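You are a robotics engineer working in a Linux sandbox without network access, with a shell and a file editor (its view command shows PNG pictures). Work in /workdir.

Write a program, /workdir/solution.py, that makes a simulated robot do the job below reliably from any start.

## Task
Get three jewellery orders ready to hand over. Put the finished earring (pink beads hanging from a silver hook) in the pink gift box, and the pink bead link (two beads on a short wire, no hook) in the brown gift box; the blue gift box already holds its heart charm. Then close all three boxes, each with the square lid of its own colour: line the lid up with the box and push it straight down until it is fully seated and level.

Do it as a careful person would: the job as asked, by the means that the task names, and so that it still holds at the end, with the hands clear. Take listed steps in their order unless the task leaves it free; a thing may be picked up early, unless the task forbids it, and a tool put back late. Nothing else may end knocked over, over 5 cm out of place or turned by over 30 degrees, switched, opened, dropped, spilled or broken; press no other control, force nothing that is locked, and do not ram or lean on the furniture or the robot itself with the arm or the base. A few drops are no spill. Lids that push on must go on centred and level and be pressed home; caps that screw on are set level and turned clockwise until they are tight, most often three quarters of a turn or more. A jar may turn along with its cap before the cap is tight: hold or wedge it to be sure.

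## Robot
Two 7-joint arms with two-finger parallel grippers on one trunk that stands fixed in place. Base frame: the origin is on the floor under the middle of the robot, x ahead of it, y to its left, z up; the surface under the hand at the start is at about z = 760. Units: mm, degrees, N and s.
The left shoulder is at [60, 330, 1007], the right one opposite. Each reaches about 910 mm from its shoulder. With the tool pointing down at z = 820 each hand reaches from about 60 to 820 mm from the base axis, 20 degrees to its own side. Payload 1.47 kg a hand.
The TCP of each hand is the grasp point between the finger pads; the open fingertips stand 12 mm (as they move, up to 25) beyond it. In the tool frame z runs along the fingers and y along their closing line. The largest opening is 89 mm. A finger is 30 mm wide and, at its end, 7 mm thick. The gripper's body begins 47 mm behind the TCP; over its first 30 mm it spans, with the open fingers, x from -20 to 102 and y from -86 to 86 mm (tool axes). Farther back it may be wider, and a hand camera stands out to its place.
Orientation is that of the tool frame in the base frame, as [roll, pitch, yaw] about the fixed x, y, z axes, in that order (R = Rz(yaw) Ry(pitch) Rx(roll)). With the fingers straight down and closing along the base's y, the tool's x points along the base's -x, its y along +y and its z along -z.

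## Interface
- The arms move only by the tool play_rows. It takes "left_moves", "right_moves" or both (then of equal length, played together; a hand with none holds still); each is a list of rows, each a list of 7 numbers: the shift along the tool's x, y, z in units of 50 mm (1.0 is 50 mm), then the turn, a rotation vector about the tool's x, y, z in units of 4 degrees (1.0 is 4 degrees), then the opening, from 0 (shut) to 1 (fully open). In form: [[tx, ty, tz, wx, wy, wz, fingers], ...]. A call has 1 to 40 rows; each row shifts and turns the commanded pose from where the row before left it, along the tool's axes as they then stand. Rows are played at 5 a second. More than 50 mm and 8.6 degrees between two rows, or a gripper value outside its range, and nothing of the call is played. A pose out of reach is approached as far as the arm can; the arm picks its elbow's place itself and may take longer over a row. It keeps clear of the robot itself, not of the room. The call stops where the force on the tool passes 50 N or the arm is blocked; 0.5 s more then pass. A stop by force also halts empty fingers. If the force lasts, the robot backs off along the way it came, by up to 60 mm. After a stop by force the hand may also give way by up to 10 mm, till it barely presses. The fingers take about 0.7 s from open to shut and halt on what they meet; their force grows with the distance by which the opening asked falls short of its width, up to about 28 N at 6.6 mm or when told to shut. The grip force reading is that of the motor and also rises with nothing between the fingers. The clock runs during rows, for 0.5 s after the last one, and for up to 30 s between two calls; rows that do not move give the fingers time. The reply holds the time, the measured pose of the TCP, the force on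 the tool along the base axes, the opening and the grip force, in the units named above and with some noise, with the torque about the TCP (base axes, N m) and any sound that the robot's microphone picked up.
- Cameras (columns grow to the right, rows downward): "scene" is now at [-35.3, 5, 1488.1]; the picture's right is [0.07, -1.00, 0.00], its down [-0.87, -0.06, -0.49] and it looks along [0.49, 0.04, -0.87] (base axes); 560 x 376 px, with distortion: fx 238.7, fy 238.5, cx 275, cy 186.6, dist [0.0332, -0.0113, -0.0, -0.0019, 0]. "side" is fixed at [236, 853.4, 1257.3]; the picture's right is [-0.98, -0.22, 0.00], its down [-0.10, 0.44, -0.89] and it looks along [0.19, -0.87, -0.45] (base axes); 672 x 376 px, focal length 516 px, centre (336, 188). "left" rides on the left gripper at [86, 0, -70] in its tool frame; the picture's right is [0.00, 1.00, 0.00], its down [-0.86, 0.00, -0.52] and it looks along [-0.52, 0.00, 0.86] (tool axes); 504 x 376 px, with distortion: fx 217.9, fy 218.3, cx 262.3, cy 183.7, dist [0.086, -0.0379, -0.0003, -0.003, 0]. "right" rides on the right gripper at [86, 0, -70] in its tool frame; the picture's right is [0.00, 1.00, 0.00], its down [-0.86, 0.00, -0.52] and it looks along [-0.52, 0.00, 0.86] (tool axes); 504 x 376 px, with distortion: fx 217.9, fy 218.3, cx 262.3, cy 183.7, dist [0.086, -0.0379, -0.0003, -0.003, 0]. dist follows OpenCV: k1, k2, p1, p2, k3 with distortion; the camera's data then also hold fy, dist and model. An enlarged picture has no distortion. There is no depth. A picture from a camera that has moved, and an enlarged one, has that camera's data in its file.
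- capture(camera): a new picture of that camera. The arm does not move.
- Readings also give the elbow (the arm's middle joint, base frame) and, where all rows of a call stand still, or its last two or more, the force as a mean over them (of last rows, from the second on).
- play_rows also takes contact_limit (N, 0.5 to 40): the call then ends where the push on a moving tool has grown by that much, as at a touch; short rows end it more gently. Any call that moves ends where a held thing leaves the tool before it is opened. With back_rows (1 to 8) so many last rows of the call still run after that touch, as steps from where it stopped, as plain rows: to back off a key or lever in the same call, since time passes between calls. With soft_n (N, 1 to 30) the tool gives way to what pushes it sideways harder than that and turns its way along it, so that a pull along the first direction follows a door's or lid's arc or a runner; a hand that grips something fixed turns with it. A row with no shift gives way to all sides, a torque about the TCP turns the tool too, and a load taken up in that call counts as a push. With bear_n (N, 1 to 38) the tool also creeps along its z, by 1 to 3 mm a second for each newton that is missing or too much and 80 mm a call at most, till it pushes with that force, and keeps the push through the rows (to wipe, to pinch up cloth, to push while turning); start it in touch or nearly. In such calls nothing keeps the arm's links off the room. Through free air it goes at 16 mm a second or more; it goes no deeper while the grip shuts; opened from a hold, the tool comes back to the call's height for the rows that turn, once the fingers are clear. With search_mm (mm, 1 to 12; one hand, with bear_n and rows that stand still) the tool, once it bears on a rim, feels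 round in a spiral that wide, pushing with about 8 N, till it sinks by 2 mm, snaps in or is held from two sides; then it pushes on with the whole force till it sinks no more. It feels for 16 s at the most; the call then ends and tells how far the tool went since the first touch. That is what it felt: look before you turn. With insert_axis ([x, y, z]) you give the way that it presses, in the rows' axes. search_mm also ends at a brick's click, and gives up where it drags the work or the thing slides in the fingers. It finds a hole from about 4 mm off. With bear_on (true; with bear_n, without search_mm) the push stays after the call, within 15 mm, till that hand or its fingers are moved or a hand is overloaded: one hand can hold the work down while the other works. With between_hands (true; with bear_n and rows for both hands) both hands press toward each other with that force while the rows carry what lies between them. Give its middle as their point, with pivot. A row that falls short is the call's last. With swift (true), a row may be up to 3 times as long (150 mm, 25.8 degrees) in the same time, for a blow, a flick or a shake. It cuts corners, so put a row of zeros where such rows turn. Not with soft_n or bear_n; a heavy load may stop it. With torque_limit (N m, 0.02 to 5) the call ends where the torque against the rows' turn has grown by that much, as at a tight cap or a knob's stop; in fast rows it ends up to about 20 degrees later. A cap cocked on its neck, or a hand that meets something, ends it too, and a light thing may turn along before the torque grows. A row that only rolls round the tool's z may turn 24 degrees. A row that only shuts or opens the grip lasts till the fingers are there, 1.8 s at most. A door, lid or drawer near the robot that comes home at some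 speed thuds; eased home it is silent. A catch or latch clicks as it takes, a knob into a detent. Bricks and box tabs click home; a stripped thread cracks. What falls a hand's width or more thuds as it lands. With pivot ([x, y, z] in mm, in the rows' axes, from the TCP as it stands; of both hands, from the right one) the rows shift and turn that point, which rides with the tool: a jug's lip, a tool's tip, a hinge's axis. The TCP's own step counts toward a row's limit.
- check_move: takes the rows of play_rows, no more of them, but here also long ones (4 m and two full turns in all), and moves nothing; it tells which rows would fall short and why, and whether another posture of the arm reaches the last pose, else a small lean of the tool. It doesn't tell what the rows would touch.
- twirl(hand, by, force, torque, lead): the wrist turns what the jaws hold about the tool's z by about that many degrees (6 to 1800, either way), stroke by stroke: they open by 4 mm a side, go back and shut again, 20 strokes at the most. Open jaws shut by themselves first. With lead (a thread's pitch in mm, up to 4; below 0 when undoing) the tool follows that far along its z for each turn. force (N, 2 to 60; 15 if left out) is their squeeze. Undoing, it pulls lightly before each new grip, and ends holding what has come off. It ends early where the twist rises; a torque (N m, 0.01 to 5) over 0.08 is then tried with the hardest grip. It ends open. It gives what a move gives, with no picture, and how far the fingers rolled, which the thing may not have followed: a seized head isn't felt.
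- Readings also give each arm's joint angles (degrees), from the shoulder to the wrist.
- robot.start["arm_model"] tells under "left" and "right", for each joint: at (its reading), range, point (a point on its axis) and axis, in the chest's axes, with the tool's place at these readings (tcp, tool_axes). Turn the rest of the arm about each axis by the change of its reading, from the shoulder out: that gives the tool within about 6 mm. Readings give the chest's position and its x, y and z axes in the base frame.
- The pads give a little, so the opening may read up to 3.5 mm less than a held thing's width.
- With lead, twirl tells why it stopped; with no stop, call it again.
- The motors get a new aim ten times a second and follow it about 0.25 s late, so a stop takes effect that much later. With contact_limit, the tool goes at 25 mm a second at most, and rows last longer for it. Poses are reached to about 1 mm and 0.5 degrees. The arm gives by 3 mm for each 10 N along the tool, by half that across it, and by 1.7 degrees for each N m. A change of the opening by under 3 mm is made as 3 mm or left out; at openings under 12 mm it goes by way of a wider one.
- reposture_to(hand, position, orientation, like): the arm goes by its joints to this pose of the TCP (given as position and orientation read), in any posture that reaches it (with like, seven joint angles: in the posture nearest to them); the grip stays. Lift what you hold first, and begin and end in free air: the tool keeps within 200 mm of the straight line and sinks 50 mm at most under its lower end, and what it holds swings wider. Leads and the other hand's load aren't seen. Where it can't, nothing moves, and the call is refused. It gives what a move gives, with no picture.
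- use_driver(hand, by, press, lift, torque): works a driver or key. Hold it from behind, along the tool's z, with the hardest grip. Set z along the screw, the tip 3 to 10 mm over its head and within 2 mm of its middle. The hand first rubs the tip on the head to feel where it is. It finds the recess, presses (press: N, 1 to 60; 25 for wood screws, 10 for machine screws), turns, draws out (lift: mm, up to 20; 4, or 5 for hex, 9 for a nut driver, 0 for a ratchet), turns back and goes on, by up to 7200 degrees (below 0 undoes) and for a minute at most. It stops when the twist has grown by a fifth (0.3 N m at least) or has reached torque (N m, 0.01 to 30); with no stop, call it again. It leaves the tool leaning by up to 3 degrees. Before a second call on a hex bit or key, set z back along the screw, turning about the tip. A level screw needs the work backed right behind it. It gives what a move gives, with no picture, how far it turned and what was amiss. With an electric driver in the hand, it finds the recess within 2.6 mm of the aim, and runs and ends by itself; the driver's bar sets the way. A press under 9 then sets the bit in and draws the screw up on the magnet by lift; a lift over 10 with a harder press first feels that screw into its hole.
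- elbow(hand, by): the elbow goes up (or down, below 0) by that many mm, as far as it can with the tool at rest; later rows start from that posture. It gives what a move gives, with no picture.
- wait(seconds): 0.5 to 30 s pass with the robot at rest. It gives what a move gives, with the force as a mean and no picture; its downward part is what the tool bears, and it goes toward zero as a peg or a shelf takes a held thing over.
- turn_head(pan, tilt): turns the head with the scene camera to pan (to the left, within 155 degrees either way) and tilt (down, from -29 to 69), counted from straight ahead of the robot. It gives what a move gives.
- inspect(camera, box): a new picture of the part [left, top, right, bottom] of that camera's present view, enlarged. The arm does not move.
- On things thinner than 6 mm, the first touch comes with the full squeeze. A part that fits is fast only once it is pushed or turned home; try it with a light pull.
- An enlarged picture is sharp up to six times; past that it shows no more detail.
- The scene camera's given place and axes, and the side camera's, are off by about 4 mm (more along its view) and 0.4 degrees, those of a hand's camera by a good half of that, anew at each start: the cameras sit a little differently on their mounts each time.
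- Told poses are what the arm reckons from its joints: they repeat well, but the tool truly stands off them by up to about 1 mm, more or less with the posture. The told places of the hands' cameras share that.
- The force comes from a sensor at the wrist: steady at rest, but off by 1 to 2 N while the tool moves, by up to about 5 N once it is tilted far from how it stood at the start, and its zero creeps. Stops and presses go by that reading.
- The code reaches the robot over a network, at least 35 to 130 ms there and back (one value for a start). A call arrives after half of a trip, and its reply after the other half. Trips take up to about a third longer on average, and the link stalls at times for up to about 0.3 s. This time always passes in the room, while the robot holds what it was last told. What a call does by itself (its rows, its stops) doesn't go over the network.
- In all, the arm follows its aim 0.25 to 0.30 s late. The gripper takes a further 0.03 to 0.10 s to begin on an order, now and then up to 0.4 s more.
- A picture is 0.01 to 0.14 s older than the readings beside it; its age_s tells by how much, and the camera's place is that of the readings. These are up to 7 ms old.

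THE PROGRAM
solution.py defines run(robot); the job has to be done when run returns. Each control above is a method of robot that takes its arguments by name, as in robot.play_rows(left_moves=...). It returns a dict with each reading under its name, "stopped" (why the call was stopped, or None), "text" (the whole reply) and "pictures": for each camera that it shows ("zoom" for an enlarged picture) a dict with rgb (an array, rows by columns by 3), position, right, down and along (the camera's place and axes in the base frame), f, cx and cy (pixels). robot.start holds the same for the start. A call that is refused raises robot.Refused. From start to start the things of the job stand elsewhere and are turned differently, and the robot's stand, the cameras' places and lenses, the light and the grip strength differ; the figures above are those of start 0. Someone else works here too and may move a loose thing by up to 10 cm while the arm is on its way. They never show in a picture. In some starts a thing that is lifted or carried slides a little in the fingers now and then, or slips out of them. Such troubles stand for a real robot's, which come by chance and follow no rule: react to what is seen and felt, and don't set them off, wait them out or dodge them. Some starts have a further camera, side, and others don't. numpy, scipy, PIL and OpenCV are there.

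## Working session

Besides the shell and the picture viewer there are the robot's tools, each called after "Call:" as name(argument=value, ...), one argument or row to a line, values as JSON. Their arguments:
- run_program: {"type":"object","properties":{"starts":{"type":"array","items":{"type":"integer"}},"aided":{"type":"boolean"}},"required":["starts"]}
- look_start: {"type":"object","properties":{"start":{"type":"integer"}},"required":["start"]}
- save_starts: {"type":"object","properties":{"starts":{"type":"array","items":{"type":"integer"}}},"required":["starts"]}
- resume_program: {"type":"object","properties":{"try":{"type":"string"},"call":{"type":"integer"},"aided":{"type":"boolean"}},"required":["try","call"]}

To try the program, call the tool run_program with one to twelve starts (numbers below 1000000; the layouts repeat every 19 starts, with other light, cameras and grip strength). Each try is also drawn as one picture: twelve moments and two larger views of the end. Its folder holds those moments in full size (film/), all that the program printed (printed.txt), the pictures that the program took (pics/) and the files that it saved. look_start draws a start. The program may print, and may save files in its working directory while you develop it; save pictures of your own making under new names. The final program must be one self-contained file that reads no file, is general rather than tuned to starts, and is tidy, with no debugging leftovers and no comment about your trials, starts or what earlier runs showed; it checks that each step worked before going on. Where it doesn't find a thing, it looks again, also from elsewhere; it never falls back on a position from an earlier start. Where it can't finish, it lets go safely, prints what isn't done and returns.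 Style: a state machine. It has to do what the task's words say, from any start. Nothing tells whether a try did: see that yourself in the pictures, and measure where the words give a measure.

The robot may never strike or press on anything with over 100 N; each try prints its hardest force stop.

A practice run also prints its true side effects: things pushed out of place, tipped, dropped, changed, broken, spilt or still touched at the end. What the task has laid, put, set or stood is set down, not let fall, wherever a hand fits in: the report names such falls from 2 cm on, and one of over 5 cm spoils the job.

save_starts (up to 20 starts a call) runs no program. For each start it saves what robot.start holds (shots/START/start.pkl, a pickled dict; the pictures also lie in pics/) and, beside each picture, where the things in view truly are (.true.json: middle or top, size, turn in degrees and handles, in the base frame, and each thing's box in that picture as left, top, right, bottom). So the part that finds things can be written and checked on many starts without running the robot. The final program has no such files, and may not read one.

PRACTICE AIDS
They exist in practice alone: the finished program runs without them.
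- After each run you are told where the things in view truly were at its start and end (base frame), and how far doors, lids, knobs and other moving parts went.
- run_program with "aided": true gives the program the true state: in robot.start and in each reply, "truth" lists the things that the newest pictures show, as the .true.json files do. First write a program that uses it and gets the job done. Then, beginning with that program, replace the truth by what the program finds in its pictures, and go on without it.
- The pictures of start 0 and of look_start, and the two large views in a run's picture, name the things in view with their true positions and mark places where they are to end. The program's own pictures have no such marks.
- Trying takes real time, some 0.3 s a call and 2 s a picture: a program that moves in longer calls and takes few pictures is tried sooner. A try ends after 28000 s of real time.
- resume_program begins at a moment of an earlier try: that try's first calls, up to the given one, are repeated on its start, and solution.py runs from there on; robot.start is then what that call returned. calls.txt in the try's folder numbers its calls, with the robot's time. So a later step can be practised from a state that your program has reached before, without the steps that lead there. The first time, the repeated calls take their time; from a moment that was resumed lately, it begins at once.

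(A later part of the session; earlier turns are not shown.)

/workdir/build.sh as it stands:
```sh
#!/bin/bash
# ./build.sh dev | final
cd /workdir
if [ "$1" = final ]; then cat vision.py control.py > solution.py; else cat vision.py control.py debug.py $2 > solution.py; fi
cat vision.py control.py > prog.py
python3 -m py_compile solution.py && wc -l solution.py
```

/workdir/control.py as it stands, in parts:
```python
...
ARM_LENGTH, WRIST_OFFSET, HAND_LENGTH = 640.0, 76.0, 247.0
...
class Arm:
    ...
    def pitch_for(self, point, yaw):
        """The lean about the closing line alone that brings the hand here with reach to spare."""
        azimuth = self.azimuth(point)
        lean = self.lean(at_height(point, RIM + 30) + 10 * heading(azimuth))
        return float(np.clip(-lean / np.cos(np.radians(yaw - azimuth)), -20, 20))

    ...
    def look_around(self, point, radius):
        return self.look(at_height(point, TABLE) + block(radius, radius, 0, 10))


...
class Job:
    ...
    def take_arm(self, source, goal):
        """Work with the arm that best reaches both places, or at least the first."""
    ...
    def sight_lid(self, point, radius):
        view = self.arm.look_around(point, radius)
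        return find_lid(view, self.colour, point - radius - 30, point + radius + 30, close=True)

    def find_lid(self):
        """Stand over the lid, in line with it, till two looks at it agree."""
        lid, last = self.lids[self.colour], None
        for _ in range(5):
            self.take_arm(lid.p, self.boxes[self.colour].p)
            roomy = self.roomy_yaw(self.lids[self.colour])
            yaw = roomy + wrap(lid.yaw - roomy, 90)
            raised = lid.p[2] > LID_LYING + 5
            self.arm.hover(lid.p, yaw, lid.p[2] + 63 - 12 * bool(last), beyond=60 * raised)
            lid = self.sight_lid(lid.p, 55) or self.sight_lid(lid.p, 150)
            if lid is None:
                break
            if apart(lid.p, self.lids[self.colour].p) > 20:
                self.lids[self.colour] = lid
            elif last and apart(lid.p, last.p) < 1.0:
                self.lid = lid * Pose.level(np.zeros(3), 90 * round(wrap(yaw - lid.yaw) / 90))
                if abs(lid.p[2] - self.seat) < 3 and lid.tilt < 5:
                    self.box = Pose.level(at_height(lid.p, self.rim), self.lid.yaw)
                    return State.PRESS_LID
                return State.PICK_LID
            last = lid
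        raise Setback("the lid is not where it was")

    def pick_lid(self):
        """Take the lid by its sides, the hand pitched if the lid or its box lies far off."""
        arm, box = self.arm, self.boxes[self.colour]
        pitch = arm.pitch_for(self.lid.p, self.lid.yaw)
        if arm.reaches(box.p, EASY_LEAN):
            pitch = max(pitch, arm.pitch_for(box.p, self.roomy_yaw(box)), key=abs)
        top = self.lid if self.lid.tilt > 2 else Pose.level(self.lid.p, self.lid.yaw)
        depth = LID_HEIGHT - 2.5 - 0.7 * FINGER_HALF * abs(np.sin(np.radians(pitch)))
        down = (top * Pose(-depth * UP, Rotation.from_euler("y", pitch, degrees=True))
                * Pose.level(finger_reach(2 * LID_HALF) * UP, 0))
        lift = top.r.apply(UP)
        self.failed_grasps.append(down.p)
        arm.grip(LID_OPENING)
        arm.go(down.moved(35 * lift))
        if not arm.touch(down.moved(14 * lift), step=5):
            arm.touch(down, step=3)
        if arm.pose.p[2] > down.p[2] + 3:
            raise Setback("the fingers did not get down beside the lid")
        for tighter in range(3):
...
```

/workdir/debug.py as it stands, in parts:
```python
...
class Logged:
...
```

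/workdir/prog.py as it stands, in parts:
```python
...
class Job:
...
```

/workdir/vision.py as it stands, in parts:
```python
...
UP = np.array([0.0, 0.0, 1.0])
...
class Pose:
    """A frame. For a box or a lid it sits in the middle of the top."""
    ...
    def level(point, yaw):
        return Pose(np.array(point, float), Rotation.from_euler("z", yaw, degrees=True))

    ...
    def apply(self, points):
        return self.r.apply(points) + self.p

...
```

```bash
cd /workdir; grep -nE "^==|!!|sight_lid|lid \(|boxes" runs/054_start12/log.txt | cut -c1-220 | head -90
```

```text
1:== survey ['pink']
4:   boxes {'brown': '(447.44 18.45 786.00 | 0.00 0.00 70.83)', 'pink': '(615.52 37.17 786.00 | 0.00 0.00 28.25)', 'blue': '(573.54 161.57 786.00 | 0.00 0.00 0.19)'} lids {'pink': '(676.72 -306.80 772.00 | 0.00 0.00 58.9
6:== choose ['pink']
7:== find_lid ['pink']
11:    pic 1 ['look', 'look_around', 'sight_lid']
12:    sight_lid find_lid 55 (684.05 -315.38 772.25 | 0.09 0.09 59.15)
14:    pic 2 ['look', 'look_around', 'sight_lid']
15:    sight_lid find_lid 55 (684.09 -315.32 772.07 | 0.16 0.06 59.22)
16:   lid (684.09 -315.32 772.07 | -0.06 0.16 -30.78)
17:== pick_lid ['pink']
24:== align_lid ['pink']
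29:!! INJECT pink hover (634.20 2.60 821.10 | 0.30 -0.10 -61.60)
30:!! setback *
32:== recover ['pink']
37:== survey ['pink']
41:   boxes {'brown': '(447.57 18.43 786.00 | 0.00 0.00 70.82)', 'pink': '(615.52 37.17 786.00 | 0.00 0.00 28.25)', 'blue': '(573.70 161.65 786.00 | 0.00 0.00 0.09)'} lids {'blue': '(535.98 492.93 772.00 | 0.00 0.00 69.8
43:== choose ['pink']
44:== search ['pink']
49:== choose ['pink']
50:== find_lid ['pink']
52:    pic 5 ['look', 'look_around', 'sight_lid']
53:    sight_lid find_lid 55 (634.08 -1.29 792.16 | 21.40 -9.49 26.80)
55:    pic 6 ['look', 'look_around', 'sight_lid']
56:    sight_lid find_lid 55 (634.34 -1.33 792.19 | 21.44 -9.59 26.86)
57:   lid (634.34 -1.33 792.19 | -10.28 -21.13 120.60)
58:== pick_lid ['pink']
64:!! setback the left arm fell short of its aim
65:== recover ['pink']
66:== survey ['pink']
70:   boxes {'brown': '(447.57 18.43 786.00 | 0.00 0.00 70.82)', 'pink': '(615.52 37.17 786.00 | 0.00 0.00 28.25)', 'blue': '(573.69 161.63 786.00 | 0.00 0.00 0.13)'} lids {'blue': '(536.08 492.95 772.00 | 0.00 0.00 69.8
72:== choose ['pink']
73:== search ['pink']
76:== choose ['pink']
77:== find_lid ['pink']
79:    pic 8 ['look', 'look_around', 'sight_lid']
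80:    sight_lid find_lid 55 (635.13 -1.40 792.33 | 20.98 -9.55 26.82)
82:    pic 9 ['look', 'look_around', 'sight_lid']
83:    sight_lid find_lid 55 (635.04 -2.14 792.31 | 21.29 -9.56 26.81)
84:   lid (635.04 -2.14 792.31 | 21.29 -9.56 26.81)
85:== pick_lid ['pink']
91:!! setback the left arm fell short of its aim
92:== recover ['pink']
93:== survey ['pink']
97:   boxes {'brown': '(447.56 18.43 786.00 | 0.00 0.00 70.85)', 'pink': '(615.52 37.17 786.00 | 0.00 0.00 28.25)', 'blue': '(573.70 161.63 786.00 | 0.00 0.00 0.13)'} lids {'blue': '(536.15 492.84 772.00 | 0.00 0.00 70.0
99:== choose ['pink']
100:== search ['pink']
104:== choose ['pink']
105:== find_lid ['pink']
107:    pic 11 ['look', 'look_around', 'sight_lid']
108:    sight_lid find_lid 55 (634.21 -1.08 791.98 | 21.38 -9.47 26.84)
110:    pic 12 ['look', 'look_around', 'sight_lid']
111:    sight_lid find_lid 55 (634.32 -1.62 792.55 | 21.26 -9.52 26.74)
112:   lid (634.32 -1.62 792.55 | -10.20 -20.96 120.42)
113:== pick_lid ['pink']
119:!! setback the left arm fell short of its aim
120:== recover ['pink']
121:== survey ['pink']
125:   boxes {'brown': '(447.58 18.44 786.00 | 0.00 0.00 70.82)', 'pink': '(615.52 37.17 786.00 | 0.00 0.00 28.25)', 'blue': '(573.70 161.62 786.00 | 0.00 0.00 0.12)'} lids {'blue': '(536.07 492.85 772.00 | 0.00 0.00 69.
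127:== choose ['pink']
128:== search ['pink']
131:== choose ['pink']
132:== find_lid ['pink']
134:    pic 14 ['look', 'look_around', 'sight_lid']
135:    sight_lid find_lid 55 (634.99 -1.68 792.60 | 21.01 -9.52 26.86)
137:    pic 15 ['look', 'look_around', 'sight_lid']
138:    sight_lid find_lid 55 (635.03 -1.76 792.17 | 21.36 -9.53 26.79)
139:   lid (635.03 -1.76 792.17 | 21.36 -9.53 26.79)
140:== pick_lid ['pink']
146:!! setback the left arm fell short of its aim
147:== recover ['pink']
148:== survey ['pink']
152:   boxes {'brown': '(447.56 18.43 786.00 | 0.00 0.00 70.84)', 'pink': '(615.52 37.17 786.00 | 0.00 0.00 28.25)', 'blue': '(573.70 161.65 786.00 | 0.00 0.00 0.13)'} lids {'blue': '(536.11 492.88 772.00 | 0.00 0.00 69.
154:== choose ['pink']
155:== search ['pink']
158:== choose ['pink']
159:== find_lid ['pink']
161:    pic 17 ['look', 'look_around', 'sight_lid']
162:    sight_lid find_lid 55 (634.29 -1.46 792.19 | 21.36 -9.49 26.84)
164:    pic 18 ['look', 'look_around', 'sight_lid']
165:    sight_lid find_lid 55 (634.08 -1.17 792.46 | 21.31 -9.50 26.78)
166:   lid (634.08 -1.17 792.46 | -10.18 -21.00 120.47)
167:== pick_lid ['pink']
173:!! setback the left arm fell short of its aim
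174:== recover ['pink']
175:== survey ['brown']
179:   boxes {'brown': '(447.57 18.44 786.00 | 0.00 0.00 70.83)', 'pink': '(615.52 37.17 786.00 | 0.00 0.00 28.25)', 'blue': '(573.70 161.64 786.00 | 0.00 0.00 0.10)'} lids {'blue': '(536.11 492.89 772.00 | 0.00 0.00 69.
181:== choose ['brown']
182:== search ['brown']
189:== choose ['brown']
190:== find_lid ['brown']
```

```bash
cd /workdir && sed -n 50,66p runs/054_start12/log.txt | cut -c1-260; sed -n 77,92p runs/054_start12/log.txt | cut -c1-260
```

```text
== find_lid ['pink']
     60.2 play l n=17  pos=[607.0, 52.6, 859.5] rpy=[0.1, 0.1, 116.8] F=[-0.1, 0.3, -0.4] T=[-0.03, 0.0, 0.0] op=88.9/0.1 j=-7,43,47,87,-34,65,-17 
    pic 5 ['look', 'look_around', 'sight_lid']
    sight_lid find_lid 55 (634.08 -1.29 792.16 | 21.40 -9.49 26.80)
     61.4 play l n=1  pos=[607.5, 52.1, 843.3] rpy=[0.1, 0.1, 116.8] F=[0.1, 0.2, -0.2] T=[-0.02, 0.02, 0.0] op=88.9/0.0 j=-7,45,46,87,-35,63,-16 
    pic 6 ['look', 'look_around', 'sight_lid']
    sight_lid find_lid 55 (634.34 -1.33 792.19 | 21.44 -9.59 26.86)
   lid (634.34 -1.33 792.19 | -10.28 -21.13 120.60)
== pick_lid ['pink']
     62.8 play l n=2  pos=[607.4, 52.4, 843.0] rpy=[0.1, 0.1, 116.8] F=[0.0, -0.1, -0.1] T=[0.02, 0.0, 0.0] op=80.6/0.0 j=-7,45,46,88,-35,63,-16 
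     64.3 play l n=4  pos=[631.5, -9.4, 833.8] rpy=[8.7, 18.2, 120.0] F=[0.3, 0.0, -0.2] T=[0.02, 0.05, 0.02] op=80.6/0.0 j=29,71,31,30,-43,98,-18 
   SOUND left hand out of reach, approached as far as the arm can: row 4 (row 4: the arm is stretched; short by 10.0 mm and 3.0 degrees)
     65.1 play l n=1  pos=[631.8, -9.4, 833.4] rpy=[8.8, 18.2, 120.0] F=[0.3, 0.4, -0.3] T=[-0.03, 0.05, 0.02] op=80.6/0.1 j=29,71,31,30,-43,98,-18 
   SOUND left hand out of reach, approached as far as the arm can: row 1 (row 1: the arm is stretched; short by 10.0 mm and 3.0 degrees)
!! setback the left arm fell short of its aim
== recover ['pink']
== survey ['pink']
== find_lid ['pink']
     81.4 play l n=5  pos=[687.8, 25.1, 860.2] rpy=[0.4, -0.2, 27.0] F=[-0.4, -0.1, 0.6] T=[0.02, -0.06, -0.01] op=88.9/0.0 j=4,66,55,49,-49,83,-111 
    pic 8 ['look', 'look_around', 'sight_lid']
    sight_lid find_lid 55 (635.13 -1.40 792.33 | 20.98 -9.55 26.82)
     82.3 play l n=1  pos=[688.5, 25.0, 843.4] rpy=[0.0, 0.0, 26.9] F=[-0.2, 0.1, -0.3] T=[-0.01, -0.02, 0.01] op=88.9/0.0 j=4,67,54,49,-49,81,-111 
    pic 9 ['look', 'look_around', 'sight_lid']
    sight_lid find_lid 55 (635.04 -2.14 792.31 | 21.29 -9.56 26.81)
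   lid (635.04 -2.14 792.31 | 21.29 -9.56 26.81)
== pick_lid ['pink']
     83.7 play l n=2  pos=[688.7, 25.4, 842.6] rpy=[-0.1, -0.1, 26.9] F=[0.2, 0.3, -0.1] T=[-0.03, 0.04, 0.0] op=80.6/0.0 j=4,67,54,49,-49,81,-111 
     85.2 play l n=4  pos=[652.6, -3.0, 834.7] rpy=[-14.2, 6.4, 27.3] F=[0.3, 0.3, 0.2] T=[-0.01, 0.03, 0.02] op=80.6/0.0 j=25,75,44,25,-53,98,-110 
   SOUND left hand out of reach, approached as far as the arm can: row 3 (row 3: the arm is stretched; short by 5.0 mm and 2.0 degrees)
     86.0 play l n=2  pos=[651.5, -3.8, 834.6] rpy=[-14.5, 6.7, 27.2] F=[0.2, 0.3, -0.4] T=[-0.02, 0.04, 0.02] op=80.6/0.1 j=27,76,44,21,-54,99,-111 
   SOUND left hand out of reach, approached as far as the arm can: row 1 (row 1: the arm is stretched; short by 10.0 mm and 3.0 degrees)
!! setback the left arm fell short of its aim
== recover ['pink']
```

```bash
cd /workdir && cp control.py control_old10.py && python3 - <<'E'
s=open('control.py').read()
s=s.replace('''        view = self.arm.look_around(point, radius)
        return find_lid(view, self.colour, point - radius - 30, point + radius + 30, close=True)
''','''        view = self.arm.look_around(point, radius)
        lid = find_lid(view, self.colour, point - radius - 30, point + radius + 30, close=True)
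        return Pose.level(lid.p, lid.yaw) if lid and lid.tilt < 2 else lid
''')
s=s.replace('''            self.take_arm(lid.p, self.boxes[self.colour].p)
            roomy =''','''            self.take_arm(lid.apply(HAND_LENGTH * UP), self.boxes[self.colour].p)
            roomy =''')
s=s.replace('''        arm, box = self.arm, self.boxes[self.colour]
        pitch = arm.pitch_for(self.lid.p, self.lid.yaw)
''','''        arm, box = self.arm, self.boxes[self.colour]
        pitch = arm.pitch_for(self.lid.apply(HAND_LENGTH * UP), self.lid.yaw)
''')
s=s.replace('''        top = self.lid if self.lid.tilt > 2 else Pose.level(self.lid.p, self.lid.yaw)
''','')
s=s.replace('''        down = (top * Pose(-depth * UP,''','''        down = (self.lid * Pose(-depth * UP,''')
s=s.replace('''        lift = top.r.apply(UP)''','''        lift = self.lid.r.apply(UP)''')
open('control.py','w').write(s)
E
diff control_old10.py control.py; grep -n "" runs/054_start12/calls.txt | sed -n 22,45p | cut -c1-120; sed -n 1,110p vision.py
```

```text
704c704,705
<         return find_lid(view, self.colour, point - radius - 30, point + radius + 30, close=True)
---
>         lid = find_lid(view, self.colour, point - radius - 30, point + radius + 30, close=True)
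>         return Pose.level(lid.p, lid.yaw) if lid and lid.tilt < 2 else lid
710c711
<             self.take_arm(lid.p, self.boxes[self.colour].p)
---
>             self.take_arm(lid.apply(HAND_LENGTH * UP), self.boxes[self.colour].p)
732c733
<         pitch = arm.pitch_for(self.lid.p, self.lid.yaw)
---
>         pitch = arm.pitch_for(self.lid.apply(HAND_LENGTH * UP), self.lid.yaw)
735d735
<         top = self.lid if self.lid.tilt > 2 else Pose.level(self.lid.p, self.lid.yaw)
737c737
<         down = (top * Pose(-depth * UP, Rotation.from_euler("y", pitch, degrees=True))
---
>         down = (self.lid * Pose(-depth * UP, Rotation.from_euler("y", pitch, degrees=True))
739c739
<         lift = top.r.apply(UP)
---
>         lift = self.lid.r.apply(UP)
22:22 30.7 s play_rows
23:23 31.7 s play_rows
24:24 32.9 s play_rows
25:25 36.3 s play_rows
26:26 39.2 s play_rows
27:27 41.0 s play_rows
28:28 42.2 s play_rows
29:29 43.7 s play_rows
30:30 45.5 s play_rows
31:31 47.4 s reposture_to
32:32 48.4 s turn_head
33:33 48.5 s inspect
34:34 48.5 s inspect
35:35 48.6 s inspect
36:36 48.7 s inspect
37:37 48.7 s inspect
38:38 48.8 s inspect
39:39 55.3 s play_rows
40:40 55.4 s inspect
41:41 55.5 s inspect
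42:42 60.2 s play_rows
43:43 60.4 s inspect
44:44 61.4 s play_rows
45:45 61.4 s inspect
"""Pack two pieces of jewellery into their gift boxes and close three boxes.

The head camera surveys the bench, the hand cameras measure each thing just
before it is touched, and a state machine checks every step before the next.
Units are mm, degrees, N and s; places are in the robot's base frame.
"""
from contextlib import suppress
from dataclasses import dataclass
from enum import Enum, auto
from functools import cached_property, partial
from itertools import product

import cv2
import numpy as np
from scipy import ndimage
from scipy.spatial.transform import Rotation

# ------------------------------------------------------------------ the things
TABLE = 760.0
BOX_HALF, BOX_HEIGHT, BOX_WALL = 35.0, 26.0, 1.5
LID_HALF, LID_HEIGHT = 37.25, 12.0
RIM = TABLE + BOX_HEIGHT
LID_LYING = TABLE + LID_HEIGHT          # top of a lid that lies on the bench
LID_SEATED = RIM + 1.5                  # top of a lid that is pressed home
BEAD_RADIUS = 3.0
# Hue of the card as (log red/green, log blue/green), relative to the grey bench.
HUES = {"pink": np.array([0.15, 0.075]),
        "brown": np.array([0.15, -0.265]),
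        "blue": np.array([-0.195, 0.03])}
LINING = np.array([0.016, -0.068])      # hue of the inside of a box
UP = np.array([0.0, 0.0, 1.0])
SIDES = [np.array(n, float) for n in ((1, 0, 0), (0, 1, 0), (-1, 0, 0), (0, -1, 0))]


def unit(v):
    return v / np.linalg.norm(v, axis=-1, keepdims=True)


def heading(yaw):
    return np.array([np.cos(np.radians(yaw)), np.sin(np.radians(yaw)), 0.0])


def wrap(angle, period=360.0):
    return (angle + period / 2) % period - period / 2


def at_height(point, z):
    return np.array([point[0], point[1], z], float)


def apart(a, b):
    return float(np.hypot(a[0] - b[0], a[1] - b[1]))


@dataclass
class Pose:
    """A frame. For a box or a lid it sits in the middle of the top."""
    p: np.ndarray
    r: Rotation

    @staticmethod
    def level(point, yaw):
        return Pose(np.array(point, float), Rotation.from_euler("z", yaw, degrees=True))

    def __mul__(self, other):
        return Pose(self.apply(other.p), self.r * other.r)

    def apply(self, points):
        return self.r.apply(points) + self.p

    def inverse(self):
        return Pose(-self.r.inv().apply(self.p), self.r.inv())

    def moved(self, shift):
        return Pose(self.p + shift, self.r)

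    @property
    def yaw(self):
        x = self.r.apply([1.0, 0, 0])
        return float(np.degrees(np.arctan2(x[1], x[0])))

    @property
    def tilt(self):
        return float(np.degrees(np.arccos(min(1.0, abs(self.r.apply(UP)[2])))))


def block(half_x, half_y, z_low, z_high):
    return np.array(list(product((-half_x, half_x), (-half_y, half_y), (z_low, z_high))), float)


def patch(half_x, y_from, y_to):
    """Points that cover a rectangle, about one for each square millimetre."""
    return np.array(list(product(np.arange(0.5 - half_x, half_x),
                                 np.arange(y_from + 0.5, y_to), [0.0])))


def outside(square, half, points):
    """How far points lie outside a square; below zero within it."""
    return np.abs(square.inverse().apply(points)[..., :2]).max(-1) - half


BOX_SOLID = block(BOX_HALF + 1, BOX_HALF + 1, -BOX_HEIGHT, 0.5)
LID_SOLID = block(LID_HALF + 0.5, LID_HALF + 0.5, -LID_HEIGHT, 0.5)


# -------------------------------------------------------------------- pictures
def log_hue(rgb):
    logs = np.log(rgb + 4.0)
    return np.stack([logs[..., 0] - logs[..., 1], logs[..., 2] - logs[..., 1]], -1)
```

```bash
cd /workdir && cat > e.py <<'E'
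def run(robot):
    job = Job(Logged(robot))
    job.todo = ["pink", "brown", "blue"]
    try:
        job.run()
    finally:
        pickle.dump(_PICS, open("pics.pkl", "wb"))
E
./build.sh dev e.py; sed -n 30,32p runs/054_start12/calls.txt
```

```text
1536 solution.py
30 45.5 s play_rows
31 47.4 s reposture_to
32 48.4 s turn_head
```

Call:
resume_program(
  try="054_start12",
  call=31,
)

```text
start 12: the program crashed; ended at 47 s after 0 calls; force stops 0; side effects: none; picture: runs/055_start12/film.png
truly, at the start (base frame, mm): gift box middle [452.0, 15.0, 773.0], turned 161.0 degrees; gift box middle [623.0, 34.0, 773.0], turned 118.0 degrees; gift box lid middle [684.0, -315.0, 766.0], turned -121.0 degrees; gift box lid middle [487.0, -287.0, 766.0], turned -166.0 degrees; gift box lid middle [542.0, 495.0, 766.0], turned -19.0 degrees; gift box middle [580.0, 160.0, 773.0], turned -90.0 degrees; heart charm middle [589.0, 160.0, 762.0], turned -90.0 degrees; round-nose pliers handle middle [682.0, -5.0, 766.0], turned to -0.0 degrees (shut 0.0, open 15.0)
truly, at the end (base frame, mm): gift box middle [452.0, 15.0, 773.0], turned 161.0 degrees; gift box middle [623.0, 34.0, 773.0], turned 118.0 degrees; gift box lid middle [634.0, 0.0, 786.0], turned -153.0 degrees; gift box lid middle [487.0, -287.0, 766.0], turned -166.0 degrees; gift box lid middle [542.0, 495.0, 766.0], turned -19.0 degrees; gift box middle [580.0, 160.0, 773.0], turned -90.0 degrees
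truly, parts that move: round-nose pliers handle turns from 0 (shut) to 15 (open) degrees: -0 at the start, -0 to -0 on the way, -0 at the end; cleaner time key slides from 0 (shut) to 2 (open) mm: -0 at the start, -0 to -0 on the way, -0 at the end; cleaner start key slides from 0 (shut) to 2 (open) mm: -0 at the start, -0 to -0 on the way, -0 at the end; top drawer unit drawer slides from 0 (shut) to 455 (open) mm: 0 at the start, 0 to 0 on the way, 0 at the end; flat-nose pliers handle turns from 0 (shut) to 24 (open) degrees: -0 at the start, -0 to -0 on the way, -0 at the end; cleaner lid turns from 0 (shut) to 100 (open) degrees: -0 at the start, -0 to -0 on the way, -0 at the end
Traceback (most recent call last):
  File "solution.py", line 1531, in run
    job = Job(Logged(robot))
  File "solution.py", line 841, in __init__
    self.arms = [Arm(robot, "left"), Arm(robot, "right")]
                 ~~~^^^^^^^^^^^^^^^
  File "solution.py", line 588, in __init__
    self.lens = robot.start["pictures"][name]
                ~~~~~~~~~~~~~~~~~~~~~~~^^^^^^
KeyError: 'left'
```

```bash
cd /workdir && cat > e.py <<'E'
def run(robot):
    r = Logged(robot)
    start = dict(robot.start); start["pictures"] = {n: robot.capture(camera=n)["pictures"][n] for n in ("left", "right")}
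    r.start = start
    job = Job(r)
    job.todo = ["pink", "brown", "blue"]
    try:
        job.run()
    finally:
        pickle.dump(_PICS, open("pics.pkl", "wb"))
E
cp e.py resume_lids.py; ./build.sh dev e.py
```

```text
1539 solution.py
```

Call:
resume_program(
  try="054_start12",
  call=31,
)

```text
start 12: the program ran to its end; ended at 455 s after 306 calls; force stops 0; side effects: none; picture: runs/056_start12/film.png
truly, at the start (base frame, mm): gift box middle [452.0, 15.0, 773.0], turned 161.0 degrees; gift box middle [623.0, 34.0, 773.0], turned 118.0 degrees; gift box lid middle [684.0, -315.0, 766.0], turned -121.0 degrees; gift box lid middle [487.0, -287.0, 766.0], turned -166.0 degrees; gift box lid middle [542.0, 495.0, 766.0], turned -19.0 degrees; gift box middle [580.0, 160.0, 773.0], turned -90.0 degrees; heart charm middle [589.0, 160.0, 762.0], turned -90.0 degrees; round-nose pliers handle middle [682.0, -5.0, 766.0], turned to -0.0 degrees (shut 0.0, open 15.0)
truly, at the end (base frame, mm): bead link middle [675.0, 207.0, 763.0], turned 74.0 degrees; gift box middle [452.0, 16.0, 773.0], turned 161.0 degrees; gift box middle [623.0, 34.0, 773.0], turned 118.0 degrees; gift box lid middle [634.0, 0.0, 786.0], turned -153.0 degrees; gift box lid middle [452.0, 16.0, 781.0], turned -109.0 degrees; gift box lid middle [581.0, 159.0, 781.0], turned 0.0 degrees; gift box middle [580.0, 159.0, 773.0], turned -90.0 degrees
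truly, parts that move: round-nose pliers handle turns from 0 (shut) to 15 (open) degrees: -0 at the start, -0 to -0 on the way, -0 at the end; bead drop turns from -125 (shut) to 125 (open) degrees: -60.6 at the start, -60.6 to -60.6 on the way, -60.6 at the end; cleaner time key slides from 0 (shut) to 2 (open) mm: -0 at the start, -0 to -0 on the way, -0 at the end; cleaner start key slides from 0 (shut) to 2 (open) mm: -0 at the start, -0 to -0 on the way, -0 at the end; cleaner lid turns from 0 (shut) to 100 (open) degrees: -0 at the start, -0 to -0 on the way, -0 at the end; flat-nose pliers handle turns from 0 (shut) to 24 (open) degrees: -0 at the start, -0 to -0 on the way, -0 at the end; kitchen scale tare button slides from 0 (shut) to 2 (open) mm: -0 at the start, -0 to -0 on the way, -0 at the end; top drawer unit drawer slides from 0 (shut) to 455 (open) mm: 0 at the start, 0 to 0 on the way, 0 at the end
pink: a thing is nowhere to be seen
pink: a thing is nowhere to be seen
pink: a thing is nowhere to be seen
pink: a thing is nowhere to be seen
pink: a thing is nowhere to be seen
pink: a thing is nowhere to be seen
pink: a thing is nowhere to be seen
pink: a thing is nowhere to be seen
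Not done: the pink box is not closed.
```

```bash
cd /workdir && sed -i 's/    job.todo = \["pink", "brown", "blue"\]/    job.todo = ["pink"]; job.boxes["pink"] = Pose.level([615.5, 37.2, 786], 28.25)/' e.py && ./build.sh dev e.py
```

```text
1539 solution.py
```

Call:
resume_program(
  try="054_start12",
  call=31,
)

```text
start 12: the program ran to its end; ended at 122 s after 71 calls; force stops 0; side effects: none; picture: runs/057_start12/film.png
truly, at the start (base frame, mm): gift box middle [452.0, 15.0, 773.0], turned 161.0 degrees; gift box middle [623.0, 34.0, 773.0], turned 118.0 degrees; gift box lid middle [684.0, -315.0, 766.0], turned -121.0 degrees; gift box lid middle [487.0, -287.0, 766.0], turned -166.0 degrees; gift box lid middle [542.0, 495.0, 766.0], turned -19.0 degrees; gift box middle [580.0, 160.0, 773.0], turned -90.0 degrees; heart charm middle [589.0, 160.0, 762.0], turned -90.0 degrees; round-nose pliers handle middle [682.0, -5.0, 766.0], turned to -0.0 degrees (shut 0.0, open 15.0)
truly, at the end (base frame, mm): gift box middle [452.0, 15.0, 773.0], turned 161.0 degrees; gift box middle [623.0, 34.0, 773.0], turned 118.0 degrees; gift box lid middle [623.0, 35.0, 781.0], turned -152.0 degrees; gift box lid middle [487.0, -287.0, 766.0], turned -166.0 degrees; gift box lid middle [542.0, 495.0, 766.0], turned -19.0 degrees; gift box middle [580.0, 160.0, 773.0], turned -90.0 degrees
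truly, parts that move: round-nose pliers handle turns from 0 (shut) to 15 (open) degrees: -0 at the start, -0 to -0 on the way, -0 at the end; flat-nose pliers handle turns from 0 (shut) to 24 (open) degrees: -0 at the start, -0 to -0 on the way, -0 at the end; bead drop turns from -125 (shut) to 125 (open) degrees: -60.6 at the start, -60.6 to -60.6 on the way, -60.6 at the end
pink: the lid caught on the rim
pink: the lid caught on the rim
Both pieces are packed and all three boxes are closed.
```

```bash
cd /workdir; python3 ev.py 057,054 | cut -c1-700; grep -E "^==|op=7[2-5]|SETTLE|SHIFT|in_hand" runs/057_start12/log.txt | cut -c1-170 | head -50
```

```text
057_start12 push_lid [pink] caught  SHIFT (-0.46 -0.18 -0.45 | 1.85 -2.77 0.60) 3.49 share 0.74 settle -0.08 -0.37  0.6 ; align_lid [pink] in_hand (-0.13 0.03 -8.68 | 0.28 -4.45 -0.09); push_lid [pink] caught  SHIFT (0.38 0.01 0.22 | -0.58 2.06 -0.04) 1.97 share 0.99 settle -0.25  0.2  -0.77
054_start10 align_lid [pink] none50; align_lid [pink] none150; align_lid [pink] none150; align_lid [pink] none150; align_lid [pink] none150; recover [pink] LEFT op=72.9/0.1; find_lid [pink] none55; find_lid [pink] jump56; align_lid [pink] slid  SHIFT (0.36 -0.03 0.05 | -0.30 0.23 -0.33) 0.63 share 0.22 settle  0.28 -0.17  0.47; align_lid [blue] LEFT op=72.9/0.1; align_lid [blue] none50; align_lid [blue] jump6
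054_start12 find_lid [brown] jump7
054_start5 align_lid [pink] none50; align_lid [pink] none150; align_lid [pink] jump6; push_lid [brown] caught  SHIFT (0.07 -0.19 -0.12 | 0.44 -1.92 -0.07) 1.67 share 0.98 settle -0.33  0.1   0.09
054_start9 push_lid [blue] caught  SHIFT (0.25 0.01 0.32 | -0.57 2.13 0.11) 2.11 share 0.97 settle -0.02  0.17  0.56; align_lid [blue] in_hand (0.73 -0.03 -7.71 | -0.22 3.15 -0.07)
== survey ['pink']
== choose ['pink']
== search ['pink']
== choose ['pink']
== find_lid ['pink']
== pick_lid ['pink']
     74.7 play r n=2  pos=[634.3, -6.0, 799.5] rpy=[-9.7, -21.0, -59.9] F=[-0.1, 0.2, 0.3] T=[-0.01, -0.04, 0.0] op=74.5/2.7 j=-17,62,58,86,-35,48,-78 
     76.0 play r n=3  pos=[633.9, -5.9, 814.3] rpy=[-9.6, -21.0, -59.9] F=[-0.1, 0.0, 0.0] T=[0.01, -0.02, 0.0] op=74.5/2.3 j=-17,61,58,86,-34,50,-78 
== align_lid ['pink']
     77.7 play r n=5  pos=[634.8, 1.8, 819.7] rpy=[-0.3, -0.1, -61.8] F=[0.2, 0.2, -0.2] T=[-0.02, 0.02, 0.0] op=74.5/3.1 j=2,57,47,70,-41,68,-69 
     78.6 play r n=1  pos=[641.8, -1.8, 821.4] rpy=[-0.4, -0.1, -61.8] F=[0.0, 0.0, 0.0] T=[0.01, -0.02, 0.0] op=74.5/2.5 j=2,58,47,69,-41,69,-70 
     80.2 play r n=3  pos=[622.8, 33.9, 817.8] rpy=[0.4, 0.1, -61.8] F=[0.0, 0.2, -0.3] T=[-0.02, 0.01, 0.0] op=74.5/2.7 j=6,60,48,66,-42,71,-66 
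     81.2 play r n=2  pos=[623.0, 33.6, 810.1] rpy=[0.4, 0.1, -61.8] F=[0.1, 0.0, 0.1] T=[0.0, 0.02, 0.0] op=74.5/2.8 j=6,60,47,66,-43,70,-66 
     83.4 play r n=8  pos=[622.5, 33.6, 810.4] rpy=[0.3, -1.0, -61.8] F=[0.0, 0.2, -0.4] T=[-0.04, 0.0, 0.01] op=74.5/2.5 j=6,60,48,67,-42,70,-67 
    SETTLE [ 0.3  -0.48  0.31] [-0.08 -0.37  0.6 ] (0.35 -0.30 0.61 | -0.20 1.17 0.02)
    SHIFT (0.10 -0.06 0.08 | -0.03 0.01 -0.01) 0.13 share 0.99
   box (622.97 33.46 785.86 | 0.00 0.00 -61.65) in_hand (0.67 0.07 -8.93 | 0.10 0.17 0.17)
== push_lid ['pink']
     84.9 play r n=4 {'contact_limit': 4.0} pos=[622.4, 33.8, 803.6] rpy=[0.4, -1.0, -61.8] F=[0.1, 0.3, 0.0] T=[-0.04, 0.01, 0.01] op=74.2/2.3 j=6,61,47,67,-42,69,-66 
    SHIFT (-0.46 -0.18 -0.45 | 1.85 -2.77 0.60) 3.49 share 0.74
     86.4 play r n=4  pos=[621.9, 35.1, 816.7] rpy=[0.3, -1.0, -61.8] F=[0.0, 0.3, -0.1] T=[-0.04, 0.0, 0.0] op=74.2/3.1 j=6,60,48,67,-42,70,-67 
== align_lid ['pink']
     87.6 play r n=3  pos=[634.6, 1.9, 820.4] rpy=[-0.1, 0.2, -61.7] F=[-0.2, 0.3, -0.2] T=[-0.04, -0.03, 0.0] op=74.2/2.6 j=2,58,47,70,-42,69,-68 
     88.5 play r n=1  pos=[642.0, -2.5, 821.2] rpy=[-0.1, 0.2, -61.8] F=[0.2, 0.2, 0.1] T=[-0.03, 0.04, 0.0] op=74.2/1.9 j=2,58,47,68,-42,70,-70 
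     89.9 play r n=3  pos=[623.0, 32.4, 818.9] rpy=[0.5, -4.5, -61.3] F=[-0.3, 0.8, -0.3] T=[-0.08, -0.03, 0.01] op=74.2/2.7 j=4,60,49,67,-39,69,-69 
     90.9 play r n=2  pos=[623.5, 32.8, 808.8] rpy=[0.4, -4.8, -61.8] F=[0.0, 0.3, 0.1] T=[-0.05, 0.0, 0.01] op=74.2/2.5 j=4,61,48,67,-39,68,-69 
    SETTLE [ 0.03  0.36 -0.75] [-0.25  0.2  -0.77] (-0.12 0.24 -0.77 | -0.11 0.35 -0.13)
    SHIFT (0.13 -0.03 0.08 | -0.02 0.07 0.02) 0.15 share 0.97
   box (622.98 33.23 785.91 | 0.00 0.00 -61.74) in_hand (-0.13 0.03 -8.68 | 0.28 -4.45 -0.09)
== push_lid ['pink']
     92.4 play r n=4 {'contact_limit': 4.0} pos=[623.1, 32.9, 802.7] rpy=[0.1, -4.6, -61.7] F=[0.1, 0.6, -0.2] T=[-0.07, 0.02, 0.0] op=74.2/2.4 j=4,61,48,68,-39,67,-69 
    SHIFT (0.38 0.01 0.22 | -0.58 2.06 -0.04) 1.97 share 0.99
     93.9 play r n=4  pos=[623.7, 32.4, 815.4] rpy=[0.0, -4.6, -61.8] F=[0.1, 0.2, -0.3] T=[-0.02, 0.01, 0.0] op=74.2/2.4 j=4,60,48,68,-39,68,-69 
== align_lid ['pink']
     95.1 play r n=3  pos=[634.3, 2.1, 820.0] rpy=[0.3, -0.2, -61.8] F=[0.2, 0.0, -0.2] T=[0.0, 0.04, 0.0] op=74.2/2.5 j=2,58,48,69,-42,70,-69 
     96.1 play r n=1  pos=[641.8, -1.7, 820.6] rpy=[-0.1, 0.3, -61.8] F=[0.1, 0.1, -0.1] T=[-0.01, 0.01, 0.0] op=74.2/2.3 j=2,58,47,68,-42,70,-69 
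     97.5 play r n=3  pos=[623.5, 33.1, 818.8] rpy=[-0.1, -2.4, -61.8] F=[0.2, 0.5, 0.0] T=[-0.08, 0.02, 0.0] op=74.2/2.6 j=4,59,48,68,-41,69,-68 
     98.5 play r n=2  pos=[623.6, 33.0, 809.5] rpy=[-0.1, -2.4, -61.7] F=[-0.1, -0.1, -0.2] T=[0.01, -0.01, 0.0] op=74.2/2.1 j=4,60,48,68,-41,68,-67 
    100.7 play r n=8  pos=[622.5, 32.9, 809.1] rpy=[-1.0, -1.9, -61.7] F=[0.1, 0.1, -0.5] T=[-0.01, 0.02, 0.0] op=74.2/2.5 j=4,59,48,70,-42,67,-67 
    SETTLE [ 0.54 -0.    0.28] [ 0.   -0.22 -0.12] (-0.18 -0.52 -0.13 | 0.83 -0.51 0.04)
    SHIFT (0.10 -0.02 0.01 | -0.09 -0.01 -0.03) 0.13 share 0.85
   box (623.02 33.22 785.74 | 0.00 0.00 -61.83) in_hand (0.14 0.07 -8.49 | -0.16 -2.41 -0.08)
== push_lid ['pink']
    102.2 play r n=4 {'contact_limit': 4.0} pos=[622.4, 33.1, 803.4] rpy=[-1.0, -1.9, -61.7] F=[0.1, 0.1, 0.0] T=[-0.02, 0.02, 0.01] op=74.2/2.2 j=4,60,47,70,-42,66,-66 
    SHIFT (-0.05 -0.01 -0.04 | -0.08 -0.23 -0.06) 0.24 share 0.88
    103.7 play r n=4 {'contact_limit': 4.0} pos=[623.0, 32.8, 796.0] rpy=[-0.1, -2.4, -61.7] F=[0.0, 0.2, -0.1] T=[-0.02, -0.01, 0.0] op=74.5/2.6 j=5,61,47,69,-41,67,-67 
== press_lid ['pink']
== check_lid ['pink']
== choose []
== finish []
```

```bash
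cd /workdir && ./build.sh final && awk 'length>100' solution.py | wc -l && cp solution.py final_058.py; python3 -m pyflakes solution.py 2>&1 | head
```

```text
1420 solution.py
0
python3.13: No module named pyflakes
```

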